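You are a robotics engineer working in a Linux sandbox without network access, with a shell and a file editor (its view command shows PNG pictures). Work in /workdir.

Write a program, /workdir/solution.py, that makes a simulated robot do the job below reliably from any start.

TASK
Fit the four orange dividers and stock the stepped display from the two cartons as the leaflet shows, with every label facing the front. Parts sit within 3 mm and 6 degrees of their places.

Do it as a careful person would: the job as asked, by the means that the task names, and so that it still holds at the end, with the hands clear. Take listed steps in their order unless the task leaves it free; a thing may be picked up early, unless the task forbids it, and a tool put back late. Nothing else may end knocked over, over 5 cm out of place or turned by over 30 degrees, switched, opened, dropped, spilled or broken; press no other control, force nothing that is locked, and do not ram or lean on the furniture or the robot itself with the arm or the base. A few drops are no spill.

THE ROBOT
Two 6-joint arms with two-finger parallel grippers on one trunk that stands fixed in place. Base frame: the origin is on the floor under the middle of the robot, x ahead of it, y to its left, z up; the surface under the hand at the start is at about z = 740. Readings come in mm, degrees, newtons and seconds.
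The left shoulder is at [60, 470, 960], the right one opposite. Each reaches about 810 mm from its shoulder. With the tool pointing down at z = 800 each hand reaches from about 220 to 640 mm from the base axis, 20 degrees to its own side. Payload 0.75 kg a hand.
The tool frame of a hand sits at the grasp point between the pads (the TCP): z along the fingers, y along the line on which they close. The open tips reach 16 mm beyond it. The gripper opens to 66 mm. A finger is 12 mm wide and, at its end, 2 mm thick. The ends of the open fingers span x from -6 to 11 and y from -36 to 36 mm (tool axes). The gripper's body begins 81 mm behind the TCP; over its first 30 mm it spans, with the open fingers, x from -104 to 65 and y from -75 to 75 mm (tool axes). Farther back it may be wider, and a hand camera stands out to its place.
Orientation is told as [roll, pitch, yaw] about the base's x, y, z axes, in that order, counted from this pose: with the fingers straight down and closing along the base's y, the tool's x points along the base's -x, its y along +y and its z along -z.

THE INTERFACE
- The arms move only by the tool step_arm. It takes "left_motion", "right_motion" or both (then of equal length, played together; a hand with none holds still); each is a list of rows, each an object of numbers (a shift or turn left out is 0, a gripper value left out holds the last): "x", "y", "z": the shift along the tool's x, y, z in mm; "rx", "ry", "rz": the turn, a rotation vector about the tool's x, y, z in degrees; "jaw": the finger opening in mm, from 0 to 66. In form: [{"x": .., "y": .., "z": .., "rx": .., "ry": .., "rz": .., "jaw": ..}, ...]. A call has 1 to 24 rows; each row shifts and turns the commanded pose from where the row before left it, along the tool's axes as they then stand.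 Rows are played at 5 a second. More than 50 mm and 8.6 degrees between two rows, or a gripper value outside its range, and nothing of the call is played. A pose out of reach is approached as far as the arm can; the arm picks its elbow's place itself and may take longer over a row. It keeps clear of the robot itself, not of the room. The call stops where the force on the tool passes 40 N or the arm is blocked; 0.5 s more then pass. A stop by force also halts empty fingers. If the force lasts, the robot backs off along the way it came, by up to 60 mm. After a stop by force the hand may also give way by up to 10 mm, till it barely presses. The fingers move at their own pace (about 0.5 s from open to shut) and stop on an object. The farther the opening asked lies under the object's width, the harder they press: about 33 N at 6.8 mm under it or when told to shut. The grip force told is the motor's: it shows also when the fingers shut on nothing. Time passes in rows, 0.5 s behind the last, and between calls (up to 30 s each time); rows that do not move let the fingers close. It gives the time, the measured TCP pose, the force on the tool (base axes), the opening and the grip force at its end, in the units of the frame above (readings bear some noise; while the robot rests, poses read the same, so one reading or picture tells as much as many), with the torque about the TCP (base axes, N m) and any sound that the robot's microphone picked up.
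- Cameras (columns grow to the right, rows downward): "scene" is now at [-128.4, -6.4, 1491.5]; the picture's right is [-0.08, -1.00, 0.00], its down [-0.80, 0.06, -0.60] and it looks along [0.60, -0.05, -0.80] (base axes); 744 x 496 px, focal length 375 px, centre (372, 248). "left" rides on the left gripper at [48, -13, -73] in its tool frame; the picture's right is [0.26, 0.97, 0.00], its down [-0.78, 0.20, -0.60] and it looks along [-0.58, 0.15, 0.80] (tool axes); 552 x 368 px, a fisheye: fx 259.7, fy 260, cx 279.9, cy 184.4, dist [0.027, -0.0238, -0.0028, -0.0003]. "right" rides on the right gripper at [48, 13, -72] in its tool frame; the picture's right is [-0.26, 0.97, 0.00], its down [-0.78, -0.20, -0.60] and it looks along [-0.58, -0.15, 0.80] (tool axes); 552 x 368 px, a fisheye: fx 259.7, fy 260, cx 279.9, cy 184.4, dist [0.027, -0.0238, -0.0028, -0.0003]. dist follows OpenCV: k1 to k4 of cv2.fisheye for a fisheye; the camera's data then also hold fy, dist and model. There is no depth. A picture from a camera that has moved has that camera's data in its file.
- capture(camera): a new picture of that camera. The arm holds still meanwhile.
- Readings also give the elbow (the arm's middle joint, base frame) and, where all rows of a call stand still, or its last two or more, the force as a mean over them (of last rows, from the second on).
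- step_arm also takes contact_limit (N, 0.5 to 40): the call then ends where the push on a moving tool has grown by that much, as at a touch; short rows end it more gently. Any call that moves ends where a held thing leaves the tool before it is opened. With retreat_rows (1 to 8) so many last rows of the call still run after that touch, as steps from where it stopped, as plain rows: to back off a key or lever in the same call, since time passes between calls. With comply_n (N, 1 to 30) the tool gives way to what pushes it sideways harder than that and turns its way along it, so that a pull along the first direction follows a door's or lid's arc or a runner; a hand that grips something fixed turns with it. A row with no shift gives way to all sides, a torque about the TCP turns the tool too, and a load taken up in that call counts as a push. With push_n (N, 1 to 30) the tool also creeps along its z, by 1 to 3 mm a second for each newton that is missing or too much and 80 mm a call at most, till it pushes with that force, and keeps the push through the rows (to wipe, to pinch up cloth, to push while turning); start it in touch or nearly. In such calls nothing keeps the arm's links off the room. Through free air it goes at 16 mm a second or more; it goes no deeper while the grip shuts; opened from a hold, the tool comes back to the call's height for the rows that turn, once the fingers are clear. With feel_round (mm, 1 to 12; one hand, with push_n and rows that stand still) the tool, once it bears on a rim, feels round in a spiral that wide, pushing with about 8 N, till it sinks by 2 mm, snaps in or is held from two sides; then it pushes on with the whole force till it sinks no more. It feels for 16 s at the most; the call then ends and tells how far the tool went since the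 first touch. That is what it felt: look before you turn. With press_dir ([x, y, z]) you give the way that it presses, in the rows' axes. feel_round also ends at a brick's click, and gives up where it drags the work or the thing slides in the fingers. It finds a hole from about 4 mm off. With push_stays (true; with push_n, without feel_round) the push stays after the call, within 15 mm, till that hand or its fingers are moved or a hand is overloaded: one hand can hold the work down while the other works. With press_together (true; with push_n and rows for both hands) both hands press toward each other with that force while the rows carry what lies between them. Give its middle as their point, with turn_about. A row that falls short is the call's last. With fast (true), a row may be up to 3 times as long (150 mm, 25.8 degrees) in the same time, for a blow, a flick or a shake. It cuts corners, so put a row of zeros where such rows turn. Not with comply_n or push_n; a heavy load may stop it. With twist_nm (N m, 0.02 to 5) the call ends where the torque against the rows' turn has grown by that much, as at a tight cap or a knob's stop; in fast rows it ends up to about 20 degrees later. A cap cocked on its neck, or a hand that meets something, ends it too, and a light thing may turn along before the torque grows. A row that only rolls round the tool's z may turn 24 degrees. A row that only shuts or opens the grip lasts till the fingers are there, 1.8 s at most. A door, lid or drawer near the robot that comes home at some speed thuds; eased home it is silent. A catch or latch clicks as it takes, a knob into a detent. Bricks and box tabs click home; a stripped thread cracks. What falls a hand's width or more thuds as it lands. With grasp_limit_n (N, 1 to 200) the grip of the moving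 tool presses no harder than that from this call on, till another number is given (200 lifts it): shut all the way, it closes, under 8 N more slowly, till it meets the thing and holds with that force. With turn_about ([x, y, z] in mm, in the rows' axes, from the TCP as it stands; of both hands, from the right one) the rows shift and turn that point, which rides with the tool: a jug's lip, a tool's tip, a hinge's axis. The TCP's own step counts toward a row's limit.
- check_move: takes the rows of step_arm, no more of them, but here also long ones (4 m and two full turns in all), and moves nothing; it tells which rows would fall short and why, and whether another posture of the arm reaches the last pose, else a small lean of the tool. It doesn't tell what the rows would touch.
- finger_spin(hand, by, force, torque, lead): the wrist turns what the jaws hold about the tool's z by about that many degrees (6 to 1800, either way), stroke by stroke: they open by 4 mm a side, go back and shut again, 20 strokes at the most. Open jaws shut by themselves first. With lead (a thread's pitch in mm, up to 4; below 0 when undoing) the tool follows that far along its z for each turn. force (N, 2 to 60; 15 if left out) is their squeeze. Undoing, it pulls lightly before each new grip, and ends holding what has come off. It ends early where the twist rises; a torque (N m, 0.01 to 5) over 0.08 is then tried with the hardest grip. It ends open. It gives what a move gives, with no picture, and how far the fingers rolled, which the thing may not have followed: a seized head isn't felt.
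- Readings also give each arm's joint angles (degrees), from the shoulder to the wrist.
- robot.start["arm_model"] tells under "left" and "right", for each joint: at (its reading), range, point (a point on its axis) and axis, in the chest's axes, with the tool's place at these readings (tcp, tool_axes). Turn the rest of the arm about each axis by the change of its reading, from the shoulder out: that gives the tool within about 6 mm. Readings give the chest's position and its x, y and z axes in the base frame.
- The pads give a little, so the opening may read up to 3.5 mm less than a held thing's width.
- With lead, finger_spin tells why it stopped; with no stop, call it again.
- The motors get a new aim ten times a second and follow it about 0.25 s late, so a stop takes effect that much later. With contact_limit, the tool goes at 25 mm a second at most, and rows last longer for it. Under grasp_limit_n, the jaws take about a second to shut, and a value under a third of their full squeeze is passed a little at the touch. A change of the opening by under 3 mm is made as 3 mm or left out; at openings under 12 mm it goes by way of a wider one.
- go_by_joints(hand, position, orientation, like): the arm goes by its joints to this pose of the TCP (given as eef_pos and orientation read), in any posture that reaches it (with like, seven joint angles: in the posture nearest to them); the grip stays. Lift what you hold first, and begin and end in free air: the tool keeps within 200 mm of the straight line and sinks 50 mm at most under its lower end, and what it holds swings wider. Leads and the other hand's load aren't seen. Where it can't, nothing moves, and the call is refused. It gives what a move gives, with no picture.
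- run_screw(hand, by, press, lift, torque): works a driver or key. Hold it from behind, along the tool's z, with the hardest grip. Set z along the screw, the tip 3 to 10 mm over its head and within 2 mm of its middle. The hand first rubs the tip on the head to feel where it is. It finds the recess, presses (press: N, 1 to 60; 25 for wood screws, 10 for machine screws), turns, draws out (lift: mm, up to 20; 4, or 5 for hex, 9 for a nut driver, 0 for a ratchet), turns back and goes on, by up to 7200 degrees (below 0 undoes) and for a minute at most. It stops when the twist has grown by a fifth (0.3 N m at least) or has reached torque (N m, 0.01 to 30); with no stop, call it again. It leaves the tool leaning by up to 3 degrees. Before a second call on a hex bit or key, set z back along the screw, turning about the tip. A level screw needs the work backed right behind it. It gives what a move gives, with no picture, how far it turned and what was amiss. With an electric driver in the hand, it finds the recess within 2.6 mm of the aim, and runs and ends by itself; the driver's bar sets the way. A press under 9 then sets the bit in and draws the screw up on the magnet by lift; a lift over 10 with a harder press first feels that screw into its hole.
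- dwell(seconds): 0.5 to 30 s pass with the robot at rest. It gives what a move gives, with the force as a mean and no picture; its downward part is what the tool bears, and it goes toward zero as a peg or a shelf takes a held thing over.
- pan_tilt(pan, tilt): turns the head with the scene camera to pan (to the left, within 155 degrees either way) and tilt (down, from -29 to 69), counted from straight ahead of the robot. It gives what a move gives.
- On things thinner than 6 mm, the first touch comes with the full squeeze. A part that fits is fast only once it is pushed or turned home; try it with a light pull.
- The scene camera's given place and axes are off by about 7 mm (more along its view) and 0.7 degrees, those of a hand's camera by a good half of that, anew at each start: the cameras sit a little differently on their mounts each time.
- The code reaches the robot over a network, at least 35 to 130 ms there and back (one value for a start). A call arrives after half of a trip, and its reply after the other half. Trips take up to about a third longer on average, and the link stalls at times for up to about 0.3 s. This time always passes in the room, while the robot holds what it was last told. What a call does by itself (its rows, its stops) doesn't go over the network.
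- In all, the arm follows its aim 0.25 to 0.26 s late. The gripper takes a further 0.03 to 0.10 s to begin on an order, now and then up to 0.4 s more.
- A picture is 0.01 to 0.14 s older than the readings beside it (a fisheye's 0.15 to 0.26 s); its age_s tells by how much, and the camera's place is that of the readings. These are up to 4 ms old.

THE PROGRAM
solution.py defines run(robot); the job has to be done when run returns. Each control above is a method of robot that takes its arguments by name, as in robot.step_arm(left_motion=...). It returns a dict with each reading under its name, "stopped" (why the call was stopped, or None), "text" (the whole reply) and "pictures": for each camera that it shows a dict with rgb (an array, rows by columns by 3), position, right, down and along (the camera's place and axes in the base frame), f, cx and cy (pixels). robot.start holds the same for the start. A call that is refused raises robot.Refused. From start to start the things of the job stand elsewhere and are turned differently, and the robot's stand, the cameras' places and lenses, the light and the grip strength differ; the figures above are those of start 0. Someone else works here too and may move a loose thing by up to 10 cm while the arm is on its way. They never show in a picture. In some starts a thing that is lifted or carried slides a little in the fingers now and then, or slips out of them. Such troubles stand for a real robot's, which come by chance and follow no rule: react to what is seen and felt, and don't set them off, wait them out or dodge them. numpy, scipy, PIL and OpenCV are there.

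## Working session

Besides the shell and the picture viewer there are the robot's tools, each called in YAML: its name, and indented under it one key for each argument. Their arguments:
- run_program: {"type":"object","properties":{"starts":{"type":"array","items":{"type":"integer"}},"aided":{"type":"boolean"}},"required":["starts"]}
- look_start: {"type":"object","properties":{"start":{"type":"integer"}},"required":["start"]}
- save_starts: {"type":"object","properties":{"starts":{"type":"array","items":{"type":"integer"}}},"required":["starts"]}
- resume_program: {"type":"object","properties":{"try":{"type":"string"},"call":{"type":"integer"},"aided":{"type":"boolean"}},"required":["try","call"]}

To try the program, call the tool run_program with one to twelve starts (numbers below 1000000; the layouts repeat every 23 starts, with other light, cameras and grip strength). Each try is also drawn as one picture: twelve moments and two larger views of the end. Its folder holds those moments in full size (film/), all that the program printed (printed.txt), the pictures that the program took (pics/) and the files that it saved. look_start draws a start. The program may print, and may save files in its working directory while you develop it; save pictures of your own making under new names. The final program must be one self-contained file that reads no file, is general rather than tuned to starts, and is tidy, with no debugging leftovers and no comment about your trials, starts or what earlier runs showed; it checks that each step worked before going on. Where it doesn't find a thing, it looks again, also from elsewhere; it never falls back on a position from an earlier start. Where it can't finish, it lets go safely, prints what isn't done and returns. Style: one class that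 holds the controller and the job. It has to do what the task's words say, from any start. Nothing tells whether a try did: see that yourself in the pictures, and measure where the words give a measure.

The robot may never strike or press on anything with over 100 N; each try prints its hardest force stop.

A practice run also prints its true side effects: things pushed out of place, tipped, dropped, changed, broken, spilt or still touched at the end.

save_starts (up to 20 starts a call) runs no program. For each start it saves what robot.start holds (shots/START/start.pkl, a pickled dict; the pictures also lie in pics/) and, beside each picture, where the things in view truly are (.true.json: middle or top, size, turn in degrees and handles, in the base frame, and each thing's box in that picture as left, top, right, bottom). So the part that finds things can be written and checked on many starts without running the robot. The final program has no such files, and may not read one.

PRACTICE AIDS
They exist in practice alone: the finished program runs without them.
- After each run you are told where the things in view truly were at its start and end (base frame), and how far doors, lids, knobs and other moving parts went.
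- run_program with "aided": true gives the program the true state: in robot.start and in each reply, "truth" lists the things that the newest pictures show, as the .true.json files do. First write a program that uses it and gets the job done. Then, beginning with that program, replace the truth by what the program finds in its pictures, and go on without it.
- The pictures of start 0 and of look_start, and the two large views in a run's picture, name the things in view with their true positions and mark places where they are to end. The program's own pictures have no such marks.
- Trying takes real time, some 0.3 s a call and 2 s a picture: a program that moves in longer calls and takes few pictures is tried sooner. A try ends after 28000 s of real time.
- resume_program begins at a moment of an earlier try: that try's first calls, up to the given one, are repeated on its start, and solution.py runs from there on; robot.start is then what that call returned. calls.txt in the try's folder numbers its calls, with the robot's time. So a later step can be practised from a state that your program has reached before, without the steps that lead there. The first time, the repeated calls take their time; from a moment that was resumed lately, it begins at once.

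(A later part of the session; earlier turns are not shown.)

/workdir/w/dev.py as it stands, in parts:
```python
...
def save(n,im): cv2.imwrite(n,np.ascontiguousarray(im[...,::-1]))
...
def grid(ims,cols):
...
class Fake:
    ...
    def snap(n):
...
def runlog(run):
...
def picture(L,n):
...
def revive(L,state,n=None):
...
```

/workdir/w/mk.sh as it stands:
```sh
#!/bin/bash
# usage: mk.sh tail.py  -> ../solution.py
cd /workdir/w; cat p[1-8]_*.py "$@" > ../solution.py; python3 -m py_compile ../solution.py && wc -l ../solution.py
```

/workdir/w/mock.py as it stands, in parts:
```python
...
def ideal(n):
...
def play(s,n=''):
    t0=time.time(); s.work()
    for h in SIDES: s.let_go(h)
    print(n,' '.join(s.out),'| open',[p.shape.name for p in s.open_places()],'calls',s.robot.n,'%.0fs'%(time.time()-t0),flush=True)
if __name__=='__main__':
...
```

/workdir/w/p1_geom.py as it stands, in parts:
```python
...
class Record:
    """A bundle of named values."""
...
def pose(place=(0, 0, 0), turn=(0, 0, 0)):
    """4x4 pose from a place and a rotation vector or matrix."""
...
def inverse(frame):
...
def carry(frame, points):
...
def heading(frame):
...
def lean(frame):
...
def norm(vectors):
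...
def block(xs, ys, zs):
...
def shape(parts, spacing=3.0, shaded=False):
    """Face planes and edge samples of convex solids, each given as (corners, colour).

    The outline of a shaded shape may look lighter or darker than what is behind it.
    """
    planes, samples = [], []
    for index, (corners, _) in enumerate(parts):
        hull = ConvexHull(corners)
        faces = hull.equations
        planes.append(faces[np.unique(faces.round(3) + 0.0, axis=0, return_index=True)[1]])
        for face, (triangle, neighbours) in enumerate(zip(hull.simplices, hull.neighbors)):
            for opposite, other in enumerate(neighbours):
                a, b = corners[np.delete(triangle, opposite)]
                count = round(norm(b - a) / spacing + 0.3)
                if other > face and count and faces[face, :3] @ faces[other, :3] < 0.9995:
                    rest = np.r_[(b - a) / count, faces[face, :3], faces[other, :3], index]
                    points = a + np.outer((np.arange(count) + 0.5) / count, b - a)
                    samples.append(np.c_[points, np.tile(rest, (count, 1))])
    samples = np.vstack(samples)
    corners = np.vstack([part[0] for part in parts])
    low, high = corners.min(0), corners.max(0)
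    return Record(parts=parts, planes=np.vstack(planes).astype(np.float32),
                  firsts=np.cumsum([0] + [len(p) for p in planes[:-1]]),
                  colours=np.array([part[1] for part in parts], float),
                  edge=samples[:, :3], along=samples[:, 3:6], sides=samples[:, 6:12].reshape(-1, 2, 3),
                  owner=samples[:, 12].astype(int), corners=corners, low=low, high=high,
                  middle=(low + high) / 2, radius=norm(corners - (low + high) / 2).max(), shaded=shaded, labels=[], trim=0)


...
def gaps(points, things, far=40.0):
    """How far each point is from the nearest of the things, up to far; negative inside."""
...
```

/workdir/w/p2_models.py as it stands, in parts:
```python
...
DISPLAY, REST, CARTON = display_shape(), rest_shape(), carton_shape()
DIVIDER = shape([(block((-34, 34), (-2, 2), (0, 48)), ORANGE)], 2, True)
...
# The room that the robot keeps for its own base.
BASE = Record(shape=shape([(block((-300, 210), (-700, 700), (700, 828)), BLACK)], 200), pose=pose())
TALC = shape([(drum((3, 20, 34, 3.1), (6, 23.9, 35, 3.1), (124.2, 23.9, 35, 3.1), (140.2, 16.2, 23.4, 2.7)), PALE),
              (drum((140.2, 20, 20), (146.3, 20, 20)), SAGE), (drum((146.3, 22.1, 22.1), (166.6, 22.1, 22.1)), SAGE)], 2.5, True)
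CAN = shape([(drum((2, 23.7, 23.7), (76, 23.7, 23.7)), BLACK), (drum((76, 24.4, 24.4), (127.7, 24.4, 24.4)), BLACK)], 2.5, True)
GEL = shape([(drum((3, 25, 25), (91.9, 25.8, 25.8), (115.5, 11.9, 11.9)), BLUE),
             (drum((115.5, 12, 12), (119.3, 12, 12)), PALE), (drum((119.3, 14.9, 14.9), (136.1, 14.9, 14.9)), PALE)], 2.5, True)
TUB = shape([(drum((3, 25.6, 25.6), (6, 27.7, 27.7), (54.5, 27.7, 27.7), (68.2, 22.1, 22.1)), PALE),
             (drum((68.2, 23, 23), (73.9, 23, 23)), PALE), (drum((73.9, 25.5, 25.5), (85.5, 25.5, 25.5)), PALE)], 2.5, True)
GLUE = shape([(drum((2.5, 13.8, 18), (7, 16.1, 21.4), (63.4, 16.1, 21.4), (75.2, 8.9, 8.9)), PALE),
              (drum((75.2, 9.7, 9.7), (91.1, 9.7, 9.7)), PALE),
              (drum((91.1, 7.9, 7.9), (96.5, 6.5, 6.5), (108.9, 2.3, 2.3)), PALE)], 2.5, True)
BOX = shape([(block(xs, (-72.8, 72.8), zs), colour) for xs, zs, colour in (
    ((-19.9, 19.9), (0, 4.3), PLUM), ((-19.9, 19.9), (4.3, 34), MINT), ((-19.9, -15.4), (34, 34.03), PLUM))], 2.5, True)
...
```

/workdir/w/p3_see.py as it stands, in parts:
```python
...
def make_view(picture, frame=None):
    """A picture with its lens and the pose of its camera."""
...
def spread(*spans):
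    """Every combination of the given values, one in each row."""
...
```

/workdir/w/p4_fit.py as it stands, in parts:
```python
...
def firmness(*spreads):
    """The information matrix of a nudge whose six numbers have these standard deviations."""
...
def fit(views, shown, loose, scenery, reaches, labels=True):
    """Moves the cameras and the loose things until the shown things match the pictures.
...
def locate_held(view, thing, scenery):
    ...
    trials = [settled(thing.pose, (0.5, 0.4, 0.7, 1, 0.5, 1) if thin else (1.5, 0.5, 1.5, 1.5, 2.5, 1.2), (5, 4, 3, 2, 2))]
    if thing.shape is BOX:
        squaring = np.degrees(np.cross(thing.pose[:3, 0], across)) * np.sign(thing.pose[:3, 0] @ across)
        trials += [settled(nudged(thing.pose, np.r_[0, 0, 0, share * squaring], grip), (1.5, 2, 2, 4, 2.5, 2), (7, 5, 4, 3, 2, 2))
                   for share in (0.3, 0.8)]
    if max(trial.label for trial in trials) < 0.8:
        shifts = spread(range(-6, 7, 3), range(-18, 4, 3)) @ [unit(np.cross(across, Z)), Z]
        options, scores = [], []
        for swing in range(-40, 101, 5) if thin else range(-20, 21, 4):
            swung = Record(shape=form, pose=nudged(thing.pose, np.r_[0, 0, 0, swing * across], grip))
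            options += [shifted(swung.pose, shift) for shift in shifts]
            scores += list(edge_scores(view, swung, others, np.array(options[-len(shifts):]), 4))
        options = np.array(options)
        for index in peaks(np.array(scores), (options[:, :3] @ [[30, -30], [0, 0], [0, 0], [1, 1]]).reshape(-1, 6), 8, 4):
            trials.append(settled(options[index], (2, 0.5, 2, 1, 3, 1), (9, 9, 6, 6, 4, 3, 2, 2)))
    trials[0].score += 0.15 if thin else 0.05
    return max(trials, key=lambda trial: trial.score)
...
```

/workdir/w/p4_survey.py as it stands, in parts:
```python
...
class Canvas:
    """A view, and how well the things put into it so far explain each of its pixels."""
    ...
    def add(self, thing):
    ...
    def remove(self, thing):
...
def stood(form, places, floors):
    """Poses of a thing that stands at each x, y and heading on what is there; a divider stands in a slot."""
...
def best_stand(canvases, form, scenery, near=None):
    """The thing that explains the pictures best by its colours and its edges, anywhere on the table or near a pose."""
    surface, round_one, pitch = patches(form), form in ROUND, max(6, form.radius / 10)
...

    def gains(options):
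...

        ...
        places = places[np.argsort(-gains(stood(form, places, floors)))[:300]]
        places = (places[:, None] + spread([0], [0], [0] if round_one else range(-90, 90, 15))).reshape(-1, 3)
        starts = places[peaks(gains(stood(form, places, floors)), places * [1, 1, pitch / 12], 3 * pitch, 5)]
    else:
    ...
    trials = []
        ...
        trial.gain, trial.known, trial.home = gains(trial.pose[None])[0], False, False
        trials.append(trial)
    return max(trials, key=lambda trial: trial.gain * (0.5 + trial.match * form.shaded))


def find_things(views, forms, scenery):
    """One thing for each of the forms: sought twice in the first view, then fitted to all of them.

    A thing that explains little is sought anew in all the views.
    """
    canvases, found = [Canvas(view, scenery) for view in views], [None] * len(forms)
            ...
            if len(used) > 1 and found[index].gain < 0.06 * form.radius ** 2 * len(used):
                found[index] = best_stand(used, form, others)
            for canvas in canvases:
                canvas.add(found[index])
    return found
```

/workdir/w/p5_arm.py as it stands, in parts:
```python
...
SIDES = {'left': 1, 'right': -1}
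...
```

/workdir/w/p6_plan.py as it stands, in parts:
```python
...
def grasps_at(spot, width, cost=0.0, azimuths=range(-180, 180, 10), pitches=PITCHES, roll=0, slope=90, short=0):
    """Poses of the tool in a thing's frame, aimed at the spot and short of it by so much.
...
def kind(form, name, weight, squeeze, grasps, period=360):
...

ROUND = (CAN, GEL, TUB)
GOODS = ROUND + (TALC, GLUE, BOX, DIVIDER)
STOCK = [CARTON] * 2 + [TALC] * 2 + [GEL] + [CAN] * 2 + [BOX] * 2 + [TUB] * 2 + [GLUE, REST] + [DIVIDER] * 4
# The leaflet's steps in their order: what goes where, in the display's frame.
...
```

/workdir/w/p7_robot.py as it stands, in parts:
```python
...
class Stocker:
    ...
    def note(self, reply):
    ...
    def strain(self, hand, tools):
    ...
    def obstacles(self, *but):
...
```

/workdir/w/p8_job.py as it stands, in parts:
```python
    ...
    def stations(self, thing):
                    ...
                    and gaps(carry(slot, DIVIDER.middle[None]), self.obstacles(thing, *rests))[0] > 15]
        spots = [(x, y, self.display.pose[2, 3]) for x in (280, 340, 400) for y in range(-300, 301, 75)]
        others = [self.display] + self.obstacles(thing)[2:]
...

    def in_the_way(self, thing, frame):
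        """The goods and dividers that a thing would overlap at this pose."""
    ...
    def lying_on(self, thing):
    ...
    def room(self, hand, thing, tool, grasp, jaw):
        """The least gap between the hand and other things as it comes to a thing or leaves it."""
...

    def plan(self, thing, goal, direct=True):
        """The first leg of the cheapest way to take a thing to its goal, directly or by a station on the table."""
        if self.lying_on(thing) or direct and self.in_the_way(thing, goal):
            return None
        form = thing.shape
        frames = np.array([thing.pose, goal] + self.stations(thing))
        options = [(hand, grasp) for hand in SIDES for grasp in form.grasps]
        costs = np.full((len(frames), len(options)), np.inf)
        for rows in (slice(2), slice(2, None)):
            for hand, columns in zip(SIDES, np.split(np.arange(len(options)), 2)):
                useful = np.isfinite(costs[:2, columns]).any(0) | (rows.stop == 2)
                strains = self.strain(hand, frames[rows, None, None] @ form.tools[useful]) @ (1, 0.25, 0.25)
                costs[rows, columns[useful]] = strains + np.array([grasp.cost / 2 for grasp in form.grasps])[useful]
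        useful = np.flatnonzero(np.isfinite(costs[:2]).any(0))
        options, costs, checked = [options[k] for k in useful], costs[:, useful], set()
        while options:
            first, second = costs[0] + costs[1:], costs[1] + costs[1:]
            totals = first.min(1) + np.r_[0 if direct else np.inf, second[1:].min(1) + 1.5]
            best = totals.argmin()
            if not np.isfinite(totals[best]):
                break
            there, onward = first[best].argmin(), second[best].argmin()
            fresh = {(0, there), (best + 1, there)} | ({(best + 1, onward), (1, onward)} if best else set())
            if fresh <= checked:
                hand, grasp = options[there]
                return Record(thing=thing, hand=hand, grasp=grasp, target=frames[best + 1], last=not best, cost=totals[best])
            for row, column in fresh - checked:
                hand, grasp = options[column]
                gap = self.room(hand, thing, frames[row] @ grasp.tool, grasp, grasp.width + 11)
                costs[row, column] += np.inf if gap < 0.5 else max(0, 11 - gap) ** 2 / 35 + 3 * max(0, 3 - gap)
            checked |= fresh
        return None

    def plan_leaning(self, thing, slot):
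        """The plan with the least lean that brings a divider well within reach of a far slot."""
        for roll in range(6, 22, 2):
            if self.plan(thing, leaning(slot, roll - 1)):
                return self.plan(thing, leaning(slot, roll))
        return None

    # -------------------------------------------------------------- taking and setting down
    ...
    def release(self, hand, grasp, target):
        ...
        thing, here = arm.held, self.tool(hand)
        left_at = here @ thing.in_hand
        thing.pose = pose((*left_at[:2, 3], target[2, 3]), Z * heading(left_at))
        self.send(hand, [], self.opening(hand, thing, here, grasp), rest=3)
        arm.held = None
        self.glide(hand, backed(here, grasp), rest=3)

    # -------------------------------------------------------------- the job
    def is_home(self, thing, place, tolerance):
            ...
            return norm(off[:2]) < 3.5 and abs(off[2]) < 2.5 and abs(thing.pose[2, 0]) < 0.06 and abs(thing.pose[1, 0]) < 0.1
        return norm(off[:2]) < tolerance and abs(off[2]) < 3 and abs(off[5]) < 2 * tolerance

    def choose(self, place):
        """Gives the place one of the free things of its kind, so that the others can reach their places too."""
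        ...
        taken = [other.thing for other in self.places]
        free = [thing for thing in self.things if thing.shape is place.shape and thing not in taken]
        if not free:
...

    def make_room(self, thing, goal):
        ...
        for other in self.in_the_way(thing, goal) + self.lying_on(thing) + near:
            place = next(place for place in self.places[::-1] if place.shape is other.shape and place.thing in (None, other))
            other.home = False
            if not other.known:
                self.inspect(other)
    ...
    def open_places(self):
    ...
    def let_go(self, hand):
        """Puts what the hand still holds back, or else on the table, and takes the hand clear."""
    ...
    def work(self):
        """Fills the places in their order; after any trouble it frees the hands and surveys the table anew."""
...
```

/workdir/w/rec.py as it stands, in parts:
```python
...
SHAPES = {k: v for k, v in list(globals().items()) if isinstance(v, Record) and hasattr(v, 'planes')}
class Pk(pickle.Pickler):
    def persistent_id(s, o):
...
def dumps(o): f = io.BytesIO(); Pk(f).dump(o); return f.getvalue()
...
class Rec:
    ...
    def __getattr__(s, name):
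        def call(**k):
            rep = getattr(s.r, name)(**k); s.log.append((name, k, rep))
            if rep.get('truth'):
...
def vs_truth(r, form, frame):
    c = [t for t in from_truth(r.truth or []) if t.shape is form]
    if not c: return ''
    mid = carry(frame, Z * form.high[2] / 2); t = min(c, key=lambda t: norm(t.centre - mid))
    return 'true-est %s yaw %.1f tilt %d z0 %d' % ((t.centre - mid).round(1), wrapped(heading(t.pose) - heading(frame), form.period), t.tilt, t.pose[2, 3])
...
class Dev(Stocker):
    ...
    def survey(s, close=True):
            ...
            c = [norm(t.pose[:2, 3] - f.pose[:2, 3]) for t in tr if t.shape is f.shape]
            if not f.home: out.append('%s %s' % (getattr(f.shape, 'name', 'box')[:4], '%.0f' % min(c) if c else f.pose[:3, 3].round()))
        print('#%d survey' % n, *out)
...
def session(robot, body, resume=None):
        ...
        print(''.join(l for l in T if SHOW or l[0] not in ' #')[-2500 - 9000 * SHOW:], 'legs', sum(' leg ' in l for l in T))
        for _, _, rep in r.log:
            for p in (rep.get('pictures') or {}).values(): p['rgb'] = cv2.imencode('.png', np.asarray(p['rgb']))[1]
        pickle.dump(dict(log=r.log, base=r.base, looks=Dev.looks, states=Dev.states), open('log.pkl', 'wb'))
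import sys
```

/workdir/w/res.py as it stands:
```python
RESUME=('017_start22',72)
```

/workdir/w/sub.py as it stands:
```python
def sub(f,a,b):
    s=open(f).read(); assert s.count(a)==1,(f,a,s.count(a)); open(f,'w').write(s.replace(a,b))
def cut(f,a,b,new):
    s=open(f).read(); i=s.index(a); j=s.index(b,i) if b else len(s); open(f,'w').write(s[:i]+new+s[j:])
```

```bash
cd /workdir/w; grep -n '' ../runs/025_start118/trace.txt | sed -n 312,329p | cut -c1-170; cat see.py; python3 - <<'E'
from dev import *
L=runlog('025_start118'); print([k for k in L['states'] if 600<k<700])
ims=[]
for n in (632,635,636,637,638,639,640,677,681,685):
    if L['log'][n][0]=='capture':
        c,p=picture(L,n); im=p['rgb'][::-1,::-1]; im=(np.clip(im/np.percentile(im,97)*.9,0,1)**.7*255).astype(np.uint8); cv2.putText(im,str(n),(5,20),0,.7,(255,0,0),2); ims.append(im)
save('a.png',grid(ims,3))
print([t for t in L['log'][677][2]['truth'] if 'tub' in t['name']])
E
```

```text
312:time: 1321.3
313:left_eef_pos: [314.9, 578.5, 1039.0]
314:left_orientation: [-5.6, -0.3, 3.8]
315:left_wrist_force: [0.7, -0.3, 0.2]
316:left_wrist_torque: [-0.01, 0.0, -0.02]
317:left_grip_width: 66.0
318:left_finger_force: 0.0
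319:left_joint angles: [-26.8, -14.2, 0.0, 109.5, 5.2, 86.7, -23.5]
320:left_elbow: [46.1, 463.1, 1265.2]
321:right_eef_pos: [490.8, -557.7, 969.4]
322:right_orientation: [-0.4, -24.4, 65.3]
323:right_wrist_force: [
324:Looking again: the right arm stopped: stopped in row 6 (right hand): the held thing left the tool; the commanded pose is now the measured one.
325:#633 survey box 5 box 4 tub 15 glue 5 box [ 411. -173.  739.]
326:   #649 look tub False m 0.21 l 0.03 true-est [ -1.1  -1.4 -18. ] yaw 175.6 tilt 90 z0 734 
327:   #653 look tub False m 0.20 l 0.45 true-est [ -7.6  -6.1 -14.4] yaw -117.3 tilt 90 z0 734 
328:   #658 look tub False m 0.20 l 0.24 true-est [ 36.2  13.8 -19.3] yaw 175.1 tilt 90 z0 734 
329:Looking again: the tub is not where it was.
from dev import *
def replay(L,k):
    """redo a look; returns stocker, thing, view, found"""
    global locate, locate_held
    import dev
    s=revive(L,k['state'],k['n']); t=s.things[k['index']]; got=Record()
    a,b=dev.locate,dev.locate_held
    def w(f):
        def g(view,*x): got.view=view; got.found=f(view,*x); return got.found
        return g
    dev.locate,dev.locate_held=w(a),w(b); got.before=t.pose
    try: got.ok=s.look(k['hand'],t,*k['args']) if k['kind']=='look' else s.watch_load(k['hand'],*k['args'])
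    finally: dev.locate,dev.locate_held=a,b
    return s,t,got
def draw(s,t,got,sc=2,size=150,text=''):
    v=got.view; c=project(v,carry(got.found.pose,t.shape.middle)); x=int(np.clip(c[0]-size,0,552-2*size)); y=int(np.clip(c[1]-size,0,368-2*size)) if size<184 else 0
    im=show(v,[got.found,s.display],s.obstacles(t)+v.blockers+[got.found],sc if size<184 else 1.3,roi=(x,y,x+2*size,y+2*size) if size<184 else None); cv2.putText(im,text,(4,16),0,.55,(255,255,0),2); return im
if __name__=='__main__':
    L=runlog(sys.argv[1]); ims=[]; want=eval(sys.argv[2]); size=int(sys.argv[3]) if len(sys.argv)>3 else 120
    for k in L['looks']:
        if k['n'] in want:
            s,t,got=replay(L,k); f=got.found; ims.append(draw(s,t,got,240/size,size,'%d %s m%.2f l%.2f'%(k['n'],k['kind'],f.match,getattr(f,'label',0))))
            print(k['n'],difference(got.before,f.pose),np.sqrt(np.diag(f.doubt)))
    save('a.png',grid(ims,min(3,len(ims))))
[601, 612, 616, 624, 633, 647, 661, 675, 688]
[{'name': 'cotton swab tub', 'centre': [561.0, -110.0, 795.0], 'size': [55.0, 55.0, 86.0], 'yaw': -90.0, 'tilt': 0, 'foot_top_z': [752.0, 838.0]}, {'name': 'cotton swab tub', 'centre': [597.0, -438.0, 771.0], 'size': [55.0, 55.0, 86.0], 'yaw': 85.0, 'tilt': 90, 'foot_top_z': [734.0, 808.0]}]
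```

View /workdir/w/a.png

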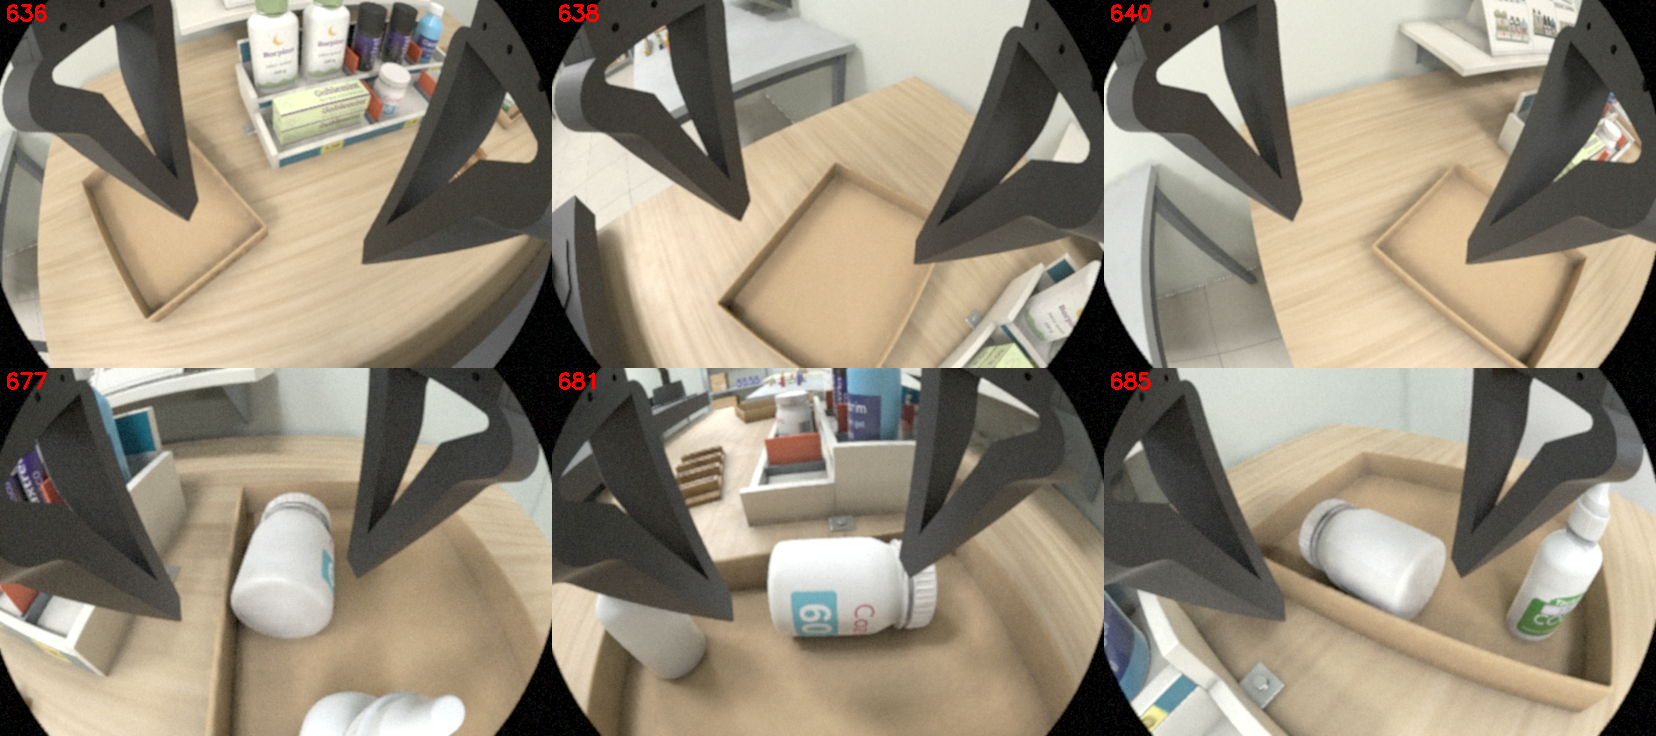

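```bash
cd /workdir/w; export OMP_NUM_THREADS=1 OPENBLAS_NUM_THREADS=1
cat > ed.py <<'E'
from sub import *
sub('p2_models.py','block((-300, 210), (-700, 700), (700, 828))','block((-300, 188), (-700, 700), (700, 836))')
sub('p8_job.py','for x in (280, 340, 400)','for x in (300, 350, 400)')
sub('rec.py',"rep = getattr(s.r, name)(**k); s.log.append((name, k, rep))","rep = getattr(s.r, name)(**k); s.log.append((name, k, {**rep, 'pictures': {c: {**p, 'rgb': cv2.imencode('.png', np.asarray(p['rgb']))[1]} for c, p in (rep.get('pictures') or {}).items()}}))")
sub('rec.py','''        for _, _, rep in r.log:
            for p in (rep.get('pictures') or {}).values(): p['rgb'] = cv2.imencode('.png', np.asarray(p['rgb']))[1]
''','')
E
python3 ed.py; python3 - <<'E'
from dev import *
L=runlog('025_start131'); ks=[k for k in L['states'] if 600<k<700]; print(ks)
s=revive(L,L['states'][ks[-2]]); p=s.open_places()[0]; t=[t for t in s.things if t.shape is TUB and not t.home][0]; print(t.pose[:3,3],heading(t.pose))
for x in (220,210,200,190):
  for h in (0,90,180,-90):
    t.pose=pose((x,-82,740),Z*h); l=s.plan(t,s.display.pose@p.pose); print(x,h,l and (l.hand,l.last,round(l.cost,1),(t.pose@l.grasp.tool)[:3,2]))
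E
(python3 dry.py "range(0,23,2)" > d0.txt & python3 dry.py "range(1,23,2)" > d1.txt; wait); cat d0.txt d1.txt | awk '{n=gsub(/>/,">"); f=gsub(/FAIL/,"FAIL"); printf "%s:%d/%d ", $1,n,f}'
```

```text
[609, 620, 628, 642, 652, 666, 675, 689, 699]
[222.29 -83.06 741.64] -3.9682274743266103e-07
220 0 ('left', True, np.float64(1.0), array([ 0.41,  0.  , -0.91]))
220 90 ('right', False, np.float64(1.9), array([-0.38,  0.14, -0.91]))
220 180 ('right', False, np.float64(1.9), array([-0.38,  0.14, -0.91]))
220 -90 ('left', True, np.float64(0.3), array([-0.38, -0.14, -0.91]))
210 0 ('right', False, np.float64(2.0), array([-0.41, -0.  , -0.91]))
210 90 ('right', False, np.float64(2.0), array([-0.41,  0.  , -0.91]))
210 180 ('right', False, np.float64(2.0), array([-0.41,  0.  , -0.91]))
210 -90 ('right', False, np.float64(2.0), array([-0.41, -0.  , -0.91]))
200 0 ('right', False, np.float64(5.4), array([-0.41, -0.  , -0.91]))
200 90 ('right', False, np.float64(5.4), array([-0.41,  0.  , -0.91]))
200 180 ('right', False, np.float64(5.4), array([-0.41,  0.  , -0.91]))
200 -90 ('right', False, np.float64(5.5), array([-0.41, -0.  , -0.91]))
190 0 None
190 90 None
190 180 None
190 -90 None
0:2/0 2:4/1 4:1/0 6:1/0 8:2/0 10:2/0 12:2/0 14:2/0 16:3/0 18:2/0 20:3/0 22:1/0 1:2/0 3:3/0 5:3/0 7:1/0 9:1/0 11:3/0 13:1/0 15:1/0 17:2/0 19:1/0 21:3/0 
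```

```bash
cd /workdir/w; export OMP_NUM_THREADS=1 OPENBLAS_NUM_THREADS=1
cat > ed.py <<'E'
from sub import *
sub('p6_plan.py','''ROUND = (CAN, GEL, TUB)
GOODS = ROUND + (TALC, GLUE, BOX, DIVIDER)
''','''
def fallen(form, *holds):
    """A bottle that lies on its back, cap toward +x; each hold is a height on the bottle, its width, a cost and rolls."""
    own = pose((-form.high[2] / 2, 0, form.high[0]), Y * 90)
    out = shape([(carry(own, corners), colour) for corners, colour in form.parts], 2.5, True)
    out.upright, out.own = form, own
    kind(out, form.name, form.weight, form.squeeze + 5, [
        grasp for z, width, cost, rolls in holds for roll in rolls
        for grasp in grasps_at(carry(own, Z * z), width, cost + abs(roll) / 20, (0, 180), range(-45, 56, 10), roll, short=9)])
    return out


FALLEN = {form: fallen(form, *holds) for form, *holds in (
    (TALC, (156, 44, 0, (0,))), (CAN, (74, 49, 0, (0, 28, -28))), (TUB, (40, 55, 0, (0, 28, -28))),
    (GEL, (70, 52, 0, (0, 28, -28)), (128, 30, 5, (0,))), (GLUE, (46, 43, 0, (0,)), (84, 19, 3, (0,))))}
ROUND = (CAN, GEL, TUB)
GOODS = (*FALLEN, *FALLEN.values(), BOX, DIVIDER)
''')
sub('p1_geom.py','shaded=shaded, labels=[], trim=0)','shaded=shaded,\n                  labels=[], trim=0, name=None, upright=None)')
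sub('p4_survey.py','''        places = (places[:, None] + spread([0], [0], [0] if round_one else range(-90, 90, 15))).reshape(-1, 3)
''','''        turns = [0] if round_one else range(-180, 180, 15) if form.upright else range(-90, 90, 15)
        places = (places[:, None] + spread([0], [0], turns)).reshape(-1, 3)
''')
sub('p4_survey.py','''        trials.append(trial)
    return max(trials, key=lambda trial: trial.gain * (0.5 + trial.match * form.shaded))
''','''        trial.score = trial.gain * (0.5 + trial.match * form.shaded)
        trials.append(trial)
    return max(trials, key=lambda trial: trial.score)
''')
E
python3 ed.py; cat > sv2.py <<'E'
from dev import *
import dev
def surveys(run):
    L=runlog(run); log=L['log']; base=L.get('base',0)
    for n in sorted(L['states']):
        caps=[i for i in range(n+1,min(n+40,base+len(log))) if log[i-base][0]=='capture'][:7]
        if len(caps)==7 and [log[i-base][1]['camera'] for i in caps]==['scene']+['left']*3+['right']*3 and not any(n<k<caps[0] for k in L['states']):
            s=revive(L,L['states'][n]); views=[]
            if not s.places: continue
            s.things=[t for t in s.things if t.home]
            for i in caps:
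                s.note([r for k,_,r in log[:i-base] if k!='capture'][-1]); c,p=picture(L,i)
                if c=='scene':
                    v=make_view(p); v.pose=v.guess=s.display.pose@s.head; v.firm=firmness(4,4,4,.4,.4,.4); fit([v],[s.display],[],s.obstacles(),(5,5,3,3,2,2))
                else: s.robot.capture=lambda camera:{'pictures':{camera:p}}; v=s.snap(c)
                views.append(v)
            w=list(STOCK)
            for t in s.things: w.remove(t.shape)
            yield n,s,views,w,log[caps[0]-base][2].get('truth')
if __name__=='__main__':
  for run in sys.argv[1:]:
    for k,(n,s,views,w,tr) in enumerate(surveys(run)):
        if k>1: break
        found=find_things(views,w,s.obstacles()); cs=[Canvas(v,s.obstacles()) for v in views]; out=[]; t0=time.time()
        for f in found:
            for c in cs: c.add(f)
        for f in found:
            if f.shape in FALLEN:
                for c in cs: c.remove(f)
                g=best_stand(cs,FALLEN[f.shape],s.obstacles()+[o for o in found if o is not f])
                for c in cs: c.add(f)
                out.append('%s %.2f/%.2f x%.2f'%(f.shape.name[:3],f.match,g.match,g.score/f.score)+(' %s %.0f'%(g.pose[:3,3].round(),heading(g.pose)) if g.score>f.score else ''))
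        print(run,n,*out,'%.0fs'%(time.time()-t0),sep=' | ',flush=True)
E
(python3 sv2.py 025_start118 025_start116 025_start119 025_start137 > d0.txt 2>&1 & python3 sv2.py 025_start124 025_start131 025_start117 > d1.txt 2>&1; wait); cat d0.txt d1.txt
```

```text
025_start118 | 58 | tal 0.35/0.16 x0.50 | tal 0.37/0.17 x0.39 | gel 0.57/0.20 x0.40 | can 0.42/0.23 x0.56 | can 0.42/0.28 x0.58 | tub 0.46/0.20 x0.68 | tub 0.41/0.28 x0.71 | glu 0.37/0.19 x0.42 | 27s
025_start118 | 633 | tub 0.20/0.42 x2.48 [ 601. -437.  743.] -4 | glu 0.37/0.25 x0.50 | 7s
025_start116 | 59 | tal 0.45/0.19 x0.49 | tal 0.41/0.14 x0.57 | gel 0.50/0.26 x0.49 | can 0.54/0.29 x0.85 | can 0.54/0.29 x0.85 | tub 0.53/0.24 x0.52 | tub 0.47/0.22 x0.69 | glu 0.40/0.27 x0.53 | 25s
025_start116 | 256 | tal 0.42/0.25 x0.53 | tal 0.39/0.12 x0.57 | gel 0.70/0.14 x0.11 | can 0.47/0.32 x0.91 | can 0.39/0.29 x0.79 | tub 0.54/0.21 x0.44 | tub 0.42/0.24 x0.71 | glu 0.35/0.21 x0.42 | 26s
025_start119 | 57 | tal 0.55/0.22 x0.45 | tal 0.57/0.18 x0.45 | gel 0.49/0.16 x0.39 | can 0.49/0.27 x0.65 | can 0.45/0.26 x0.53 | tub 0.50/0.17 x0.57 | tub 0.49/0.19 x0.58 | glu 0.41/0.15 x0.27 | 25s
025_start137 | 58 | tal 0.62/0.27 x0.54 | tal 0.71/0.21 x0.38 | gel 0.40/0.19 x0.45 | can 0.43/0.28 x0.75 | can 0.33/0.28 x0.83 | tub 0.44/0.16 x0.63 | tub 0.38/0.18 x0.65 | glu 0.36/0.17 x0.52 | 26s
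025_start124 | 59 | tal 0.55/0.20 x0.50 | tal 0.53/0.18 x0.40 | gel 0.34/0.23 x0.52 | can 0.26/0.25 x0.82 | can 0.35/0.32 x1.08 [875.  50. 740.] -90 | tub 0.36/0.21 x0.77 | tub 0.32/0.19 x0.70 | glu 0.31/0.18 x0.50 | 24s
025_start124 | 270 | tal 0.47/0.19 x0.53 | tal 0.56/0.26 x0.47 | gel 0.34/0.14 x0.38 | can 0.41/0.33 x1.03 [874.   6. 740.] -89 | tub 0.31/0.21 x0.79 | tub 0.30/0.18 x0.71 | glu 0.33/0.18 x0.48 | 23s
025_start131 | 58 | tal 0.58/0.21 x0.54 | tal 0.65/0.18 x0.43 | gel 0.43/0.19 x0.53 | can 0.50/0.26 x0.85 | can 0.40/0.26 x0.85 | tub 0.27/0.30 x1.07 [ 572. -249.  746.] 162 | tub 0.30/0.19 x0.75 | glu 0.29/0.20 x0.70 | 26s
025_start131 | 628 | tub 0.50/0.17 x0.50 | 3s
025_start117 | 56 | tal 0.46/0.15 x0.38 | tal 0.42/0.16 x0.45 | gel 0.35/0.21 x0.49 | can 0.39/0.18 x0.50 | can 0.43/0.19 x0.51 | tub 0.33/0.18 x0.67 | tub 0.33/0.20 x0.74 | glu 0.40/0.18 x0.56 | 26s
```

```bash
cd /workdir/w; export OMP_NUM_THREADS=1 OPENBLAS_NUM_THREADS=1
cat > ed.py <<'E'
from sub import *
sub('p4_survey.py','''                found[index] = best_stand(used, form, others)
            for canvas''','''                found[index] = best_stand(used, form, others)
            if len(used) > 1 and found[index].match < 0.4 and form in FALLEN:
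                lying = best_stand(used, FALLEN[form], others)
                found[index] = lying if lying.score > 1.35 * found[index].score else found[index]
            for canvas''')
sub('p4_survey.py','''    A thing that explains little is sought anew in all the views.
''','''    A thing that explains little is sought anew in all the views, a bottle also lying on its side.
''')
cut('p8_job.py','    def plan(self','    def plan_leaning','''    def plan(self, thing, goal, direct=True):
        """The first leg of the cheapest way to take a thing to its goal, directly or by a station on the table.

        A fallen bottle is stood up on any station first.
        """
        if self.lying_on(thing) or direct and self.in_the_way(thing, goal):
            return None
        form, stations = thing.shape, self.stations(thing)
        goals = [station @ inverse(form.own) for station in stations] if form.upright else [goal]
        frames, split = np.array([thing.pose] + goals + stations), 1 + len(goals)
        options = [(hand, grasp) for hand in SIDES for grasp in form.grasps]
        costs = np.full((len(frames), len(options)), np.inf)
        for rows in (slice(split), slice(split, None)):
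            for hand, columns in zip(SIDES, np.split(np.arange(len(options)), 2)):
                useful = np.isfinite(costs[:split, columns]).any(0) | (rows.stop == split)
                strains = self.strain(hand, frames[rows, None, None] @ form.tools[useful]) @ (1, 0.25, 0.25)
                costs[rows, columns[useful]] = strains + np.array([grasp.cost / 2 for grasp in form.grasps])[useful]
        useful = np.flatnonzero(np.isfinite(costs[:split]).any(0))
        options, costs, checked = [options[k] for k in useful], costs[:, useful], set()
        while options and goals:
            first, second = costs[0] + costs, costs[1:split].min(0) + costs
            totals = first.min(1) + np.r_[np.inf, np.full(len(goals), 0 if direct else np.inf), second[split:].min(1) + 1.5]
            best = totals.argmin()
            if not np.isfinite(totals[best]):
                break
            there, onward = first[best].argmin(), second[best].argmin()
            fresh = {(0, there), (best, there)}
            if best >= split:
                fresh |= {(best, onward), (1 + costs[1:split, onward].argmin(), onward)}
            if fresh <= checked:
                hand, grasp = options[there]
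                return Record(thing=thing, hand=hand, grasp=grasp, target=frames[best], last=best < split, cost=totals[best])
            for row, column in fresh - checked:
                hand, grasp = options[column]
                gap = self.room(hand, thing, frames[row] @ grasp.tool, grasp, grasp.width + 11)
                costs[row, column] += np.inf if gap < 0.5 else max(0, 11 - gap) ** 2 / 35 + 3 * max(0, 3 - gap)
            checked |= fresh
        return None

''')
sub('p8_job.py','''        left_at = here @ thing.in_hand
        thing.pose = pose((*left_at[:2, 3], target[2, 3]), Z * heading(left_at))
''','''        left_at = here @ thing.in_hand
        if lean(target) > 45:
            left_at, target = left_at @ thing.shape.own, target @ thing.shape.own
            thing.shape, thing.known = thing.shape.upright, False
        thing.pose = pose((*left_at[:2, 3], target[2, 3]), Z * heading(left_at))
''')
sub('p8_job.py','''        return norm(off[:2]) < tolerance and abs(off[2]) < 3 and abs(off[5]) < 2 * tolerance
''','''        return thing.shape is place.shape and norm(off[:2]) < tolerance and abs(off[2]) < 3 and abs(off[5]) < 2 * tolerance
''')
sub('p8_job.py','if thing.shape is place.shape and thing not in taken]','if thing.shape.name == place.shape.name and thing not in taken]')
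sub('p8_job.py','''            place = next(place for place in self.places[::-1] if place.shape is other.shape and place.thing in (None, other))
''','''            place = next(place for place in self.places[::-1]
                         if place.shape.name == other.shape.name and place.thing in (None, other))
''')
sub('p4_fit.py','range(-40, 101, 5) if thin else range(-20, 21, 4):','range(-40, 101, 5) if thin else range(-75, 76, 5) if form.upright else range(-20, 21, 4):')
sub('rec.py',"class Pk(pickle.Pickler):","SHAPES.update({'L' + v.name: v for v in FALLEN.values()})\nclass Pk(pickle.Pickler):")
sub('rec.py',"if t.shape is form]\n    if not c: return ''\n    mid = carry(frame, Z * form.high[2] / 2)","if t.shape is (form.upright or form)]\n    if not c: return ''\n    mid = carry(frame, Z * form.high[2] / 2)")
sub('rec.py',"(getattr(f.shape, 'name', 'box')[:4],","((f.shape.name or 'box')[:4] + '_L' * bool(f.shape.upright),")
E
python3 ed.py; cat > ly.py <<'E'
from mock import *
rng=np.random.default_rng(int(sys.argv[1]))
for form in list(FALLEN)*2:
    n=rng.integers(23); s=ideal(n); k=[i for i,p in enumerate(s.places) if p.shape is form][-1]
    for p in s.places[:k]: s.choose(p); p.thing.pose=s.display.pose@p.pose; p.thing.home=True
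    p=s.places[k]; s.choose(p); t=p.thing; t.shape=FALLEN[form]; s.places=s.places[:k+1]; x0=t.pose[:3,3].copy()
    for _ in range(2000):
        t.pose=stood(t.shape,np.array([[*(x0[:2]+rng.uniform(-100,100,2)),rng.uniform(-180,180)]]),[s.display]+[o for o in s.things if o.shape is CARTON])[0]
        g=gaps(carry(t.pose,t.shape.edge[t.shape.edge[:,2]>6]),s.obstacles(t)[1:]).min()
        if g>0 and t.pose[2,3]<745: break
    print(form.name,t.pose[:3,3].round(),round(heading(t.pose)),'gap %.0f'%g,end=' ')
    s.recheck=lambda:None; p.troubles=4
    try: play(s,n)
    except Exception as e: import traceback; traceback.print_exc()
E
(python3 ly.py 1 > d0.txt 2>&1 & python3 ly.py 2 > d1.txt 2>&1; wait); cat d0.txt d1.txt | cut -c1-200
```

```text
Traceback (most recent call last):
  File "/workdir/w/ly.py", line 13, in <module>
    try: play(s,n)
         ~~~~^^^^^
  File "/workdir/w/mock.py", line 33, in play
    t0=time.time(); s.work()
                    ~~~~~~^^
  File "/workdir/solution.py", line 1880, in work
    SHAPES = {k: v for k, v in list(globals().items()) if isinstance(v, Record) and hasattr(v, 'planes')}
                        ^^^^^^^^^^^^^^^^^^^^^
  File "/workdir/solution.py", line 1802, in fill
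  File "/workdir/solution.py", line 1777, in make_room
        (self.lean_in if far and leg.last else self.insert)(leg.hand, leg.grasp, leg.target)
            ^^^^^^^^^^^^^^^^^^^^^^^^^^^^^^^^^^^^^^^^^^^^^^^^^^^^^^^^^^^^^^^^^^^^^^^^^^^^^^^^
StopIteration
Traceback (most recent call last):
  File "/workdir/w/ly.py", line 13, in <module>
    try: play(s,n)
         ~~~~^^^^^
  File "/workdir/w/mock.py", line 33, in play
    t0=time.time(); s.work()
                    ~~~~~~^^
  File "/workdir/solution.py", line 1880, in work
    SHAPES = {k: v for k, v in list(globals().items()) if isinstance(v, Record) and hasattr(v, 'planes')}
                        ^^^^^^^^^^^^^^^^^^^^^
  File "/workdir/solution.py", line 1802, in fill
  File "/workdir/solution.py", line 1777, in make_room
        (self.lean_in if far and leg.last else self.insert)(leg.hand, leg.grasp, leg.target)
            ^^^^^^^^^^^^^^^^^^^^^^^^^^^^^^^^^^^^^^^^^^^^^^^^^^^^^^^^^^^^^^^^^^^^^^^^^^^^^^^^
StopIteration
talc [615. 385. 744.] -127 gap 6 can [ 759. -336.  740.] 97 gap 2 tub [ 566. -365.  744.] 70 gap 6 18 tub:r25 tub:l24> tub:l24 | open [] calls 61 15s
gel [ 462. -541.  740.] 167 gap 10 12 gel:r28 gel:r45 | open [] calls 45 16s
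glue [ 566. -403.  744.] 163 gap 6 8 glu:r35 glu:r24 | open [] calls 38 8s
talc [786. 339. 740.] -77 gap 3 Looking again: the talc cannot be brought to its place.
12  | open ['talc'] calls 4 0s
Traceback (most recent call last):
  File "/workdir/w/ly.py", line 13, in <module>
    try: play(s,n)
         ~~~~^^^^^
  File "/workdir/w/mock.py", line 33, in play
    t0=time.time(); s.work()
                    ~~~~~~^^
  File "/workdir/solution.py", line 1880, in work
    SHAPES = {k: v for k, v in list(globals().items()) if isinstance(v, Record) and hasattr(v, 'planes')}
                        ^^^^^^^^^^^^^^^^^^^^^
  File "/workdir/solution.py", line 1802, in fill
  File "/workdir/solution.py", line 1777, in make_room
        (self.lean_in if far and leg.last else self.insert)(leg.hand, leg.grasp, leg.target)
            ^^^^^^^^^^^^^^^^^^^^^^^^^^^^^^^^^^^^^^^^^^^^^^^^^^^^^^^^^^^^^^^^^^^^^^^^^^^^^^^^
StopIteration
can [ 754. -337.  740.] -85 gap 1 tub [ 720. -352.  744.] -104 gap 6 5 tub:r37 tub:r24 | open [] calls 40 13s
gel [ 743. -381.  744.] -141 gap 6 1 gel:r15 gel:r35 | open [] calls 40 8s
glue [ 356. -331.  740.] 32 gap 5 9 glu:r5> glu:l35 glu:l24> glu:r24 | open [] calls 68 11s
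talc [796. 234. 740.] 68 gap 10 Looking again: the talc cannot be brought to its place.
19  | open ['talc'] calls 4 0s
can [ 804. -478.  740.] -113 gap 12 Looking again: the can cannot be brought to its place.
6  | open ['can'] calls 4 0s
tub [ 744. -435.  744.] 172 gap 6 1 tub:r35 tub:r24 | open [] calls 38 10s
Traceback (most recent call last):
  File "/workdir/w/ly.py", line 13, in <module>
    try: play(s,n)
         ~~~~^^^^^
  File "/workdir/w/mock.py", line 33, in play
    t0=time.time(); s.work()
                    ~~~~~~^^
  File "/workdir/solution.py", line 1880, in work
    SHAPES = {k: v for k, v in list(globals().items()) if isinstance(v, Record) and hasattr(v, 'planes')}
                        ^^^^^^^^^^^^^^^^^^^^^
  File "/workdir/solution.py", line 1802, in fill
  File "/workdir/solution.py", line 1777, in make_room
        (self.lean_in if far and leg.last else self.insert)(leg.hand, leg.grasp, leg.target)
            ^^^^^^^^^^^^^^^^^^^^^^^^^^^^^^^^^^^^^^^^^^^^^^^^^^^^^^^^^^^^^^^^^^^^^^^^^^^^^^^^
StopIteration
gel [ 469. -366.  744.] 156 gap 6 glue [ 580. -424.  744.] 158 gap 6 5 glu:r25 glu:r24 | open [] calls 41 8s
talc [782. 283. 740.] 32 gap 5 Looking again: the talc cannot be brought to its place.
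8  | open ['talc'] calls 4 0s
Traceback (most recent call last):
  File "/workdir/w/ly.py", line 13, in <module>
    try: play(s,n)
         ~~~~^^^^^
  File "/workdir/w/mock.py", line 33, in play
    t0=time.time(); s.work()
                    ~~~~~~^^
  File "/workdir/solution.py", line 1880, in work
    SHAPES = {k: v for k, v in list(globals().items()) if isinstance(v, Record) and hasattr(v, 'planes')}
                        ^^^^^^^^^^^^^^^^^^^^^
  File "/workdir/solution.py", line 1802, in fill
  File "/workdir/solution.py", line 1777, in make_room
        (self.lean_in if far and leg.last else self.insert)(leg.hand, leg.grasp, leg.target)
            ^^^^^^^^^^^^^^^^^^^^^^^^^^^^^^^^^^^^^^^^^^^^^^^^^^^^^^^^^^^^^^^^^^^^^^^^^^^^^^^^
StopIteration
can [ 641. -282.  740.] 156 gap 7 tub [ 607. -390.  744.] 97 gap 6 4 tub:r5> tub:l35 tub:l24> tub:r24 | open [] calls 73 11s
Traceback (most recent call last):
  File "/workdir/w/ly.py", line 13, in <module>
    try: play(s,n)
         ~~~~^^^^^
  File "/workdir/w/mock.py", line 33, in play
    t0=time.time(); s.work()
                    ~~~~~~^^
  File "/workdir/solution.py", line 1880, in work
    SHAPES = {k: v for k, v in list(globals().items()) if isinstance(v, Record) and hasattr(v, 'planes')}
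                        ^^^^^^^^^^^^^^^^^^^^^
  File "/workdir/solution.py", line 1802, in fill
  File "/workdir/solution.py", line 1777, in make_room
        (self.lean_in if far and leg.last else self.insert)(leg.hand, leg.grasp, leg.target)
            ^^^^^^^^^^^^^^^^^^^^^^^^^^^^^^^^^^^^^^^^^^^^^^^^^^^^^^^^^^^^^^^^^^^^^^^^^^^^^^^^
StopIteration
gel [ 578. -431.  744.] 13 gap 6 glue [ 490. -427.  744.] 42 gap 6 2 glu:r35 glu:r24 | open [] calls 40 9s
```

```bash
cd /workdir/w; export OMP_NUM_THREADS=1 OPENBLAS_NUM_THREADS=1
sed -i 's/s.places=s.places\[:k+1\]; /[vars(o).update(troubles=5) for o in s.places[k+1:]]; /; s/if g>0 and t.pose\[2,3\]<745: break/if g>0 and 743<t.pose[2,3]<745: break/; s/list(FALLEN)\*2/list(FALLEN)*3/' ly.py
sed -i "s/'| open',\[p.shape.name for p in s.open_places()\]/'| open',len(s.open_places())/" mock.py
(python3 ly.py 1 > d0.txt 2>&1 & python3 ly.py 2 > d1.txt 2>&1; wait); cat d0.txt d1.txt | tr '\n' '~' | sed 's/its place.~/ /g' | tr '~' '\n' | sort | cut -c1-170
```

```text
can [ 643. -403.  744.] 95 gap 6 Looking again: the can cannot be brought to  0 gel:r24> tub:r24> | open 8 calls 33 6s
can [ 659. -454.  744.] -111 gap 0 8 gel:r24> can:r25 can:r35 | open 7 calls 52 11s
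can [ 663. -475.  744.] -100 gap 0 2 can:r5 can:r45 | open 6 calls 45 19s
can [ 704. -366.  744.] 78 gap 4 11 gel:r24> can:r31> can:r25 can:r24> can:l45 | open 8 calls 81 19s
can [ 729. -460.  744.] -125 gap 1 6 gel:r24> can:r31 can:r45 | open 7 calls 62 15s
can [ 786. -366.  744.] 103 gap 6 Looking again: the can cannot be brought to  1 gel:r24> tub:r24> | open 8 calls 33 3s
gel [ 536. -430.  744.] 180 gap 6 12 gel:r31 gel:r45 | open 5 calls 45 13s
gel [ 579. -425.  744.] -28 gap 6 21 gel:r5 gel:r35 | open 7 calls 43 12s
gel [ 587. -409.  744.] -155 gap 0 9 gel:r15 gel:r35 | open 5 calls 40 7s
gel [ 608. -393.  744.] -120 gap 6 22 gel:r35 gel:r24 | open 5 calls 40 7s
gel [ 657. -375.  744.] 64 gap 6 17 gel:r35> gel:r25 gel:r35 | open 5 calls 55 18s
gel [ 718. -404.  744.] 69 gap 6 6 gel:r44> gel:r25 gel:r35 | open 5 calls 55 18s
glue [ 451. -376.  744.] 137 gap 6 10 glu:r35 glu:r24 | open 0 calls 38 5s
glue [ 493. -409.  744.] -41 gap 6 22 glu:r25 glu:r24 | open 0 calls 39 14s
glue [ 553. -365.  744.] 6 gap 6 15 glu:r15 glu:r24 | open 0 calls 45 6s
glue [ 566. -404.  744.] -120 gap 6 19 glu:r35 glu:r24 | open 0 calls 38 5s
glue [ 579. -380.  744.] 144 gap 6 14 glu:r35 glu:r24 | open 0 calls 38 8s
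glue [ 587. -336.  744.] 129 gap 4 13 glu:r35 glu:r24 | open 0 calls 38 8s
talc [579. 433. 744.] -130 gap 3 Looking again: the talc cannot be brought to  11 too:l14> | open 6 calls 20 3s
talc [590. 346. 744.] 112 gap 2 3 tal:l5 tal:l45 | open 8 calls 43 9s
talc [615. 385. 744.] -127 gap 6 Looking again: the talc cannot be brought to  10 too:l18> | open 7 calls 21 4s
talc [685. 331. 744.] 114 gap 1 12 tal:l5 tal:l35 | open 7 calls 45 8s
talc [713. 329. 744.] 72 gap 6 Looking again: the talc cannot be brought to  19 too:l12> | open 7 calls 20 5s
talc [776. 376. 744.] -71 gap 1 Looking again: the talc cannot be brought to  9 too:l14> | open 7 calls 21 4s
tub [ 499. -368.  744.] 38 gap 6 22 tub:r35> tub:r35 tub:r24 | open 1 calls 54 15s
tub [ 531. -425.  744.] 108 gap 5 22 tub:r25> tub:r35 tub:r24 | open 1 calls 50 11s
tub [ 569. -515.  744.] -89 gap 6 20 tub:r35 tub:r24 | open 1 calls 40 11s
tub [ 592. -383.  744.] -102 gap 6 17 tub:r35 tub:r24 | open 1 calls 44 11s
tub [ 625. -433.  744.] 91 gap 5 0 tub:r35 tub:r24 | open 1 calls 40 6s
tub [ 633. -498.  744.] -94 gap 6 3 tub:r35 tub:r24 | open 1 calls 40 10s
```

```bash
cd /workdir/w; export OMP_NUM_THREADS=1 OPENBLAS_NUM_THREADS=1
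cat > ed.py <<'E'
from sub import *
cut('p6_plan.py','FALLEN = {','ROUND = ','''ROLLS = (0, 28, -28)
FALLEN = {TALC: fallen(TALC, (156, 44, 0, ROLLS)),
          CAN: fallen(CAN, (74, 49, 0, ROLLS), (105, 49, 2, ROLLS), (35, 49, 3, ROLLS)),
          GEL: fallen(GEL, (70, 52, 0, ROLLS), (128, 30, 5, (0,))),
          TUB: fallen(TUB, (40, 55, 0, ROLLS)),
          GLUE: fallen(GLUE, (46, 43, 0, (0,)), (84, 19, 3, (0,)))}
''')
E
python3 ed.py; echo "RESUME=('025_start118',633)" > res.py; cat > e12.py <<'E'
def body(r, s):
    s.recheck = lambda: None
    s.state = lambda: dumps({k: v for k, v in vars(s).items() if k not in ('robot', 'recheck', 'state')})
    s.work()
    for h in SIDES: s.let_go(h)
    print('open', [p.shape.name for p in s.open_places()])
    r.capture(camera='scene')
def run(robot): session(robot, body, RESUME)
SHOW = True
E
./mk.sh rec.py e12.py res.py; sed -n 630,638p ../runs/025_start118/calls.txt | cut -c1-120; python3 -c "
from dev import *
L=runlog('025_start118'); print([(n,L['log'][n][0]) for n in range(629,637)])"
```

```text
2015 ../solution.py
630 1330.0 s step_arm
631 1331.3 s step_arm
632 1334.2 s step_arm
633 1335.0 s go_by_joints
634 1335.0 s capture
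635 1340.8 s step_arm
636 1340.8 s capture
637 1344.8 s step_arm
638 1344.9 s capture
[(629, 'step_arm'), (630, 'step_arm'), (631, 'step_arm'), (632, 'step_arm'), (633, 'go_by_joints'), (634, 'capture'), (635, 'step_arm'), (636, 'capture')]
```

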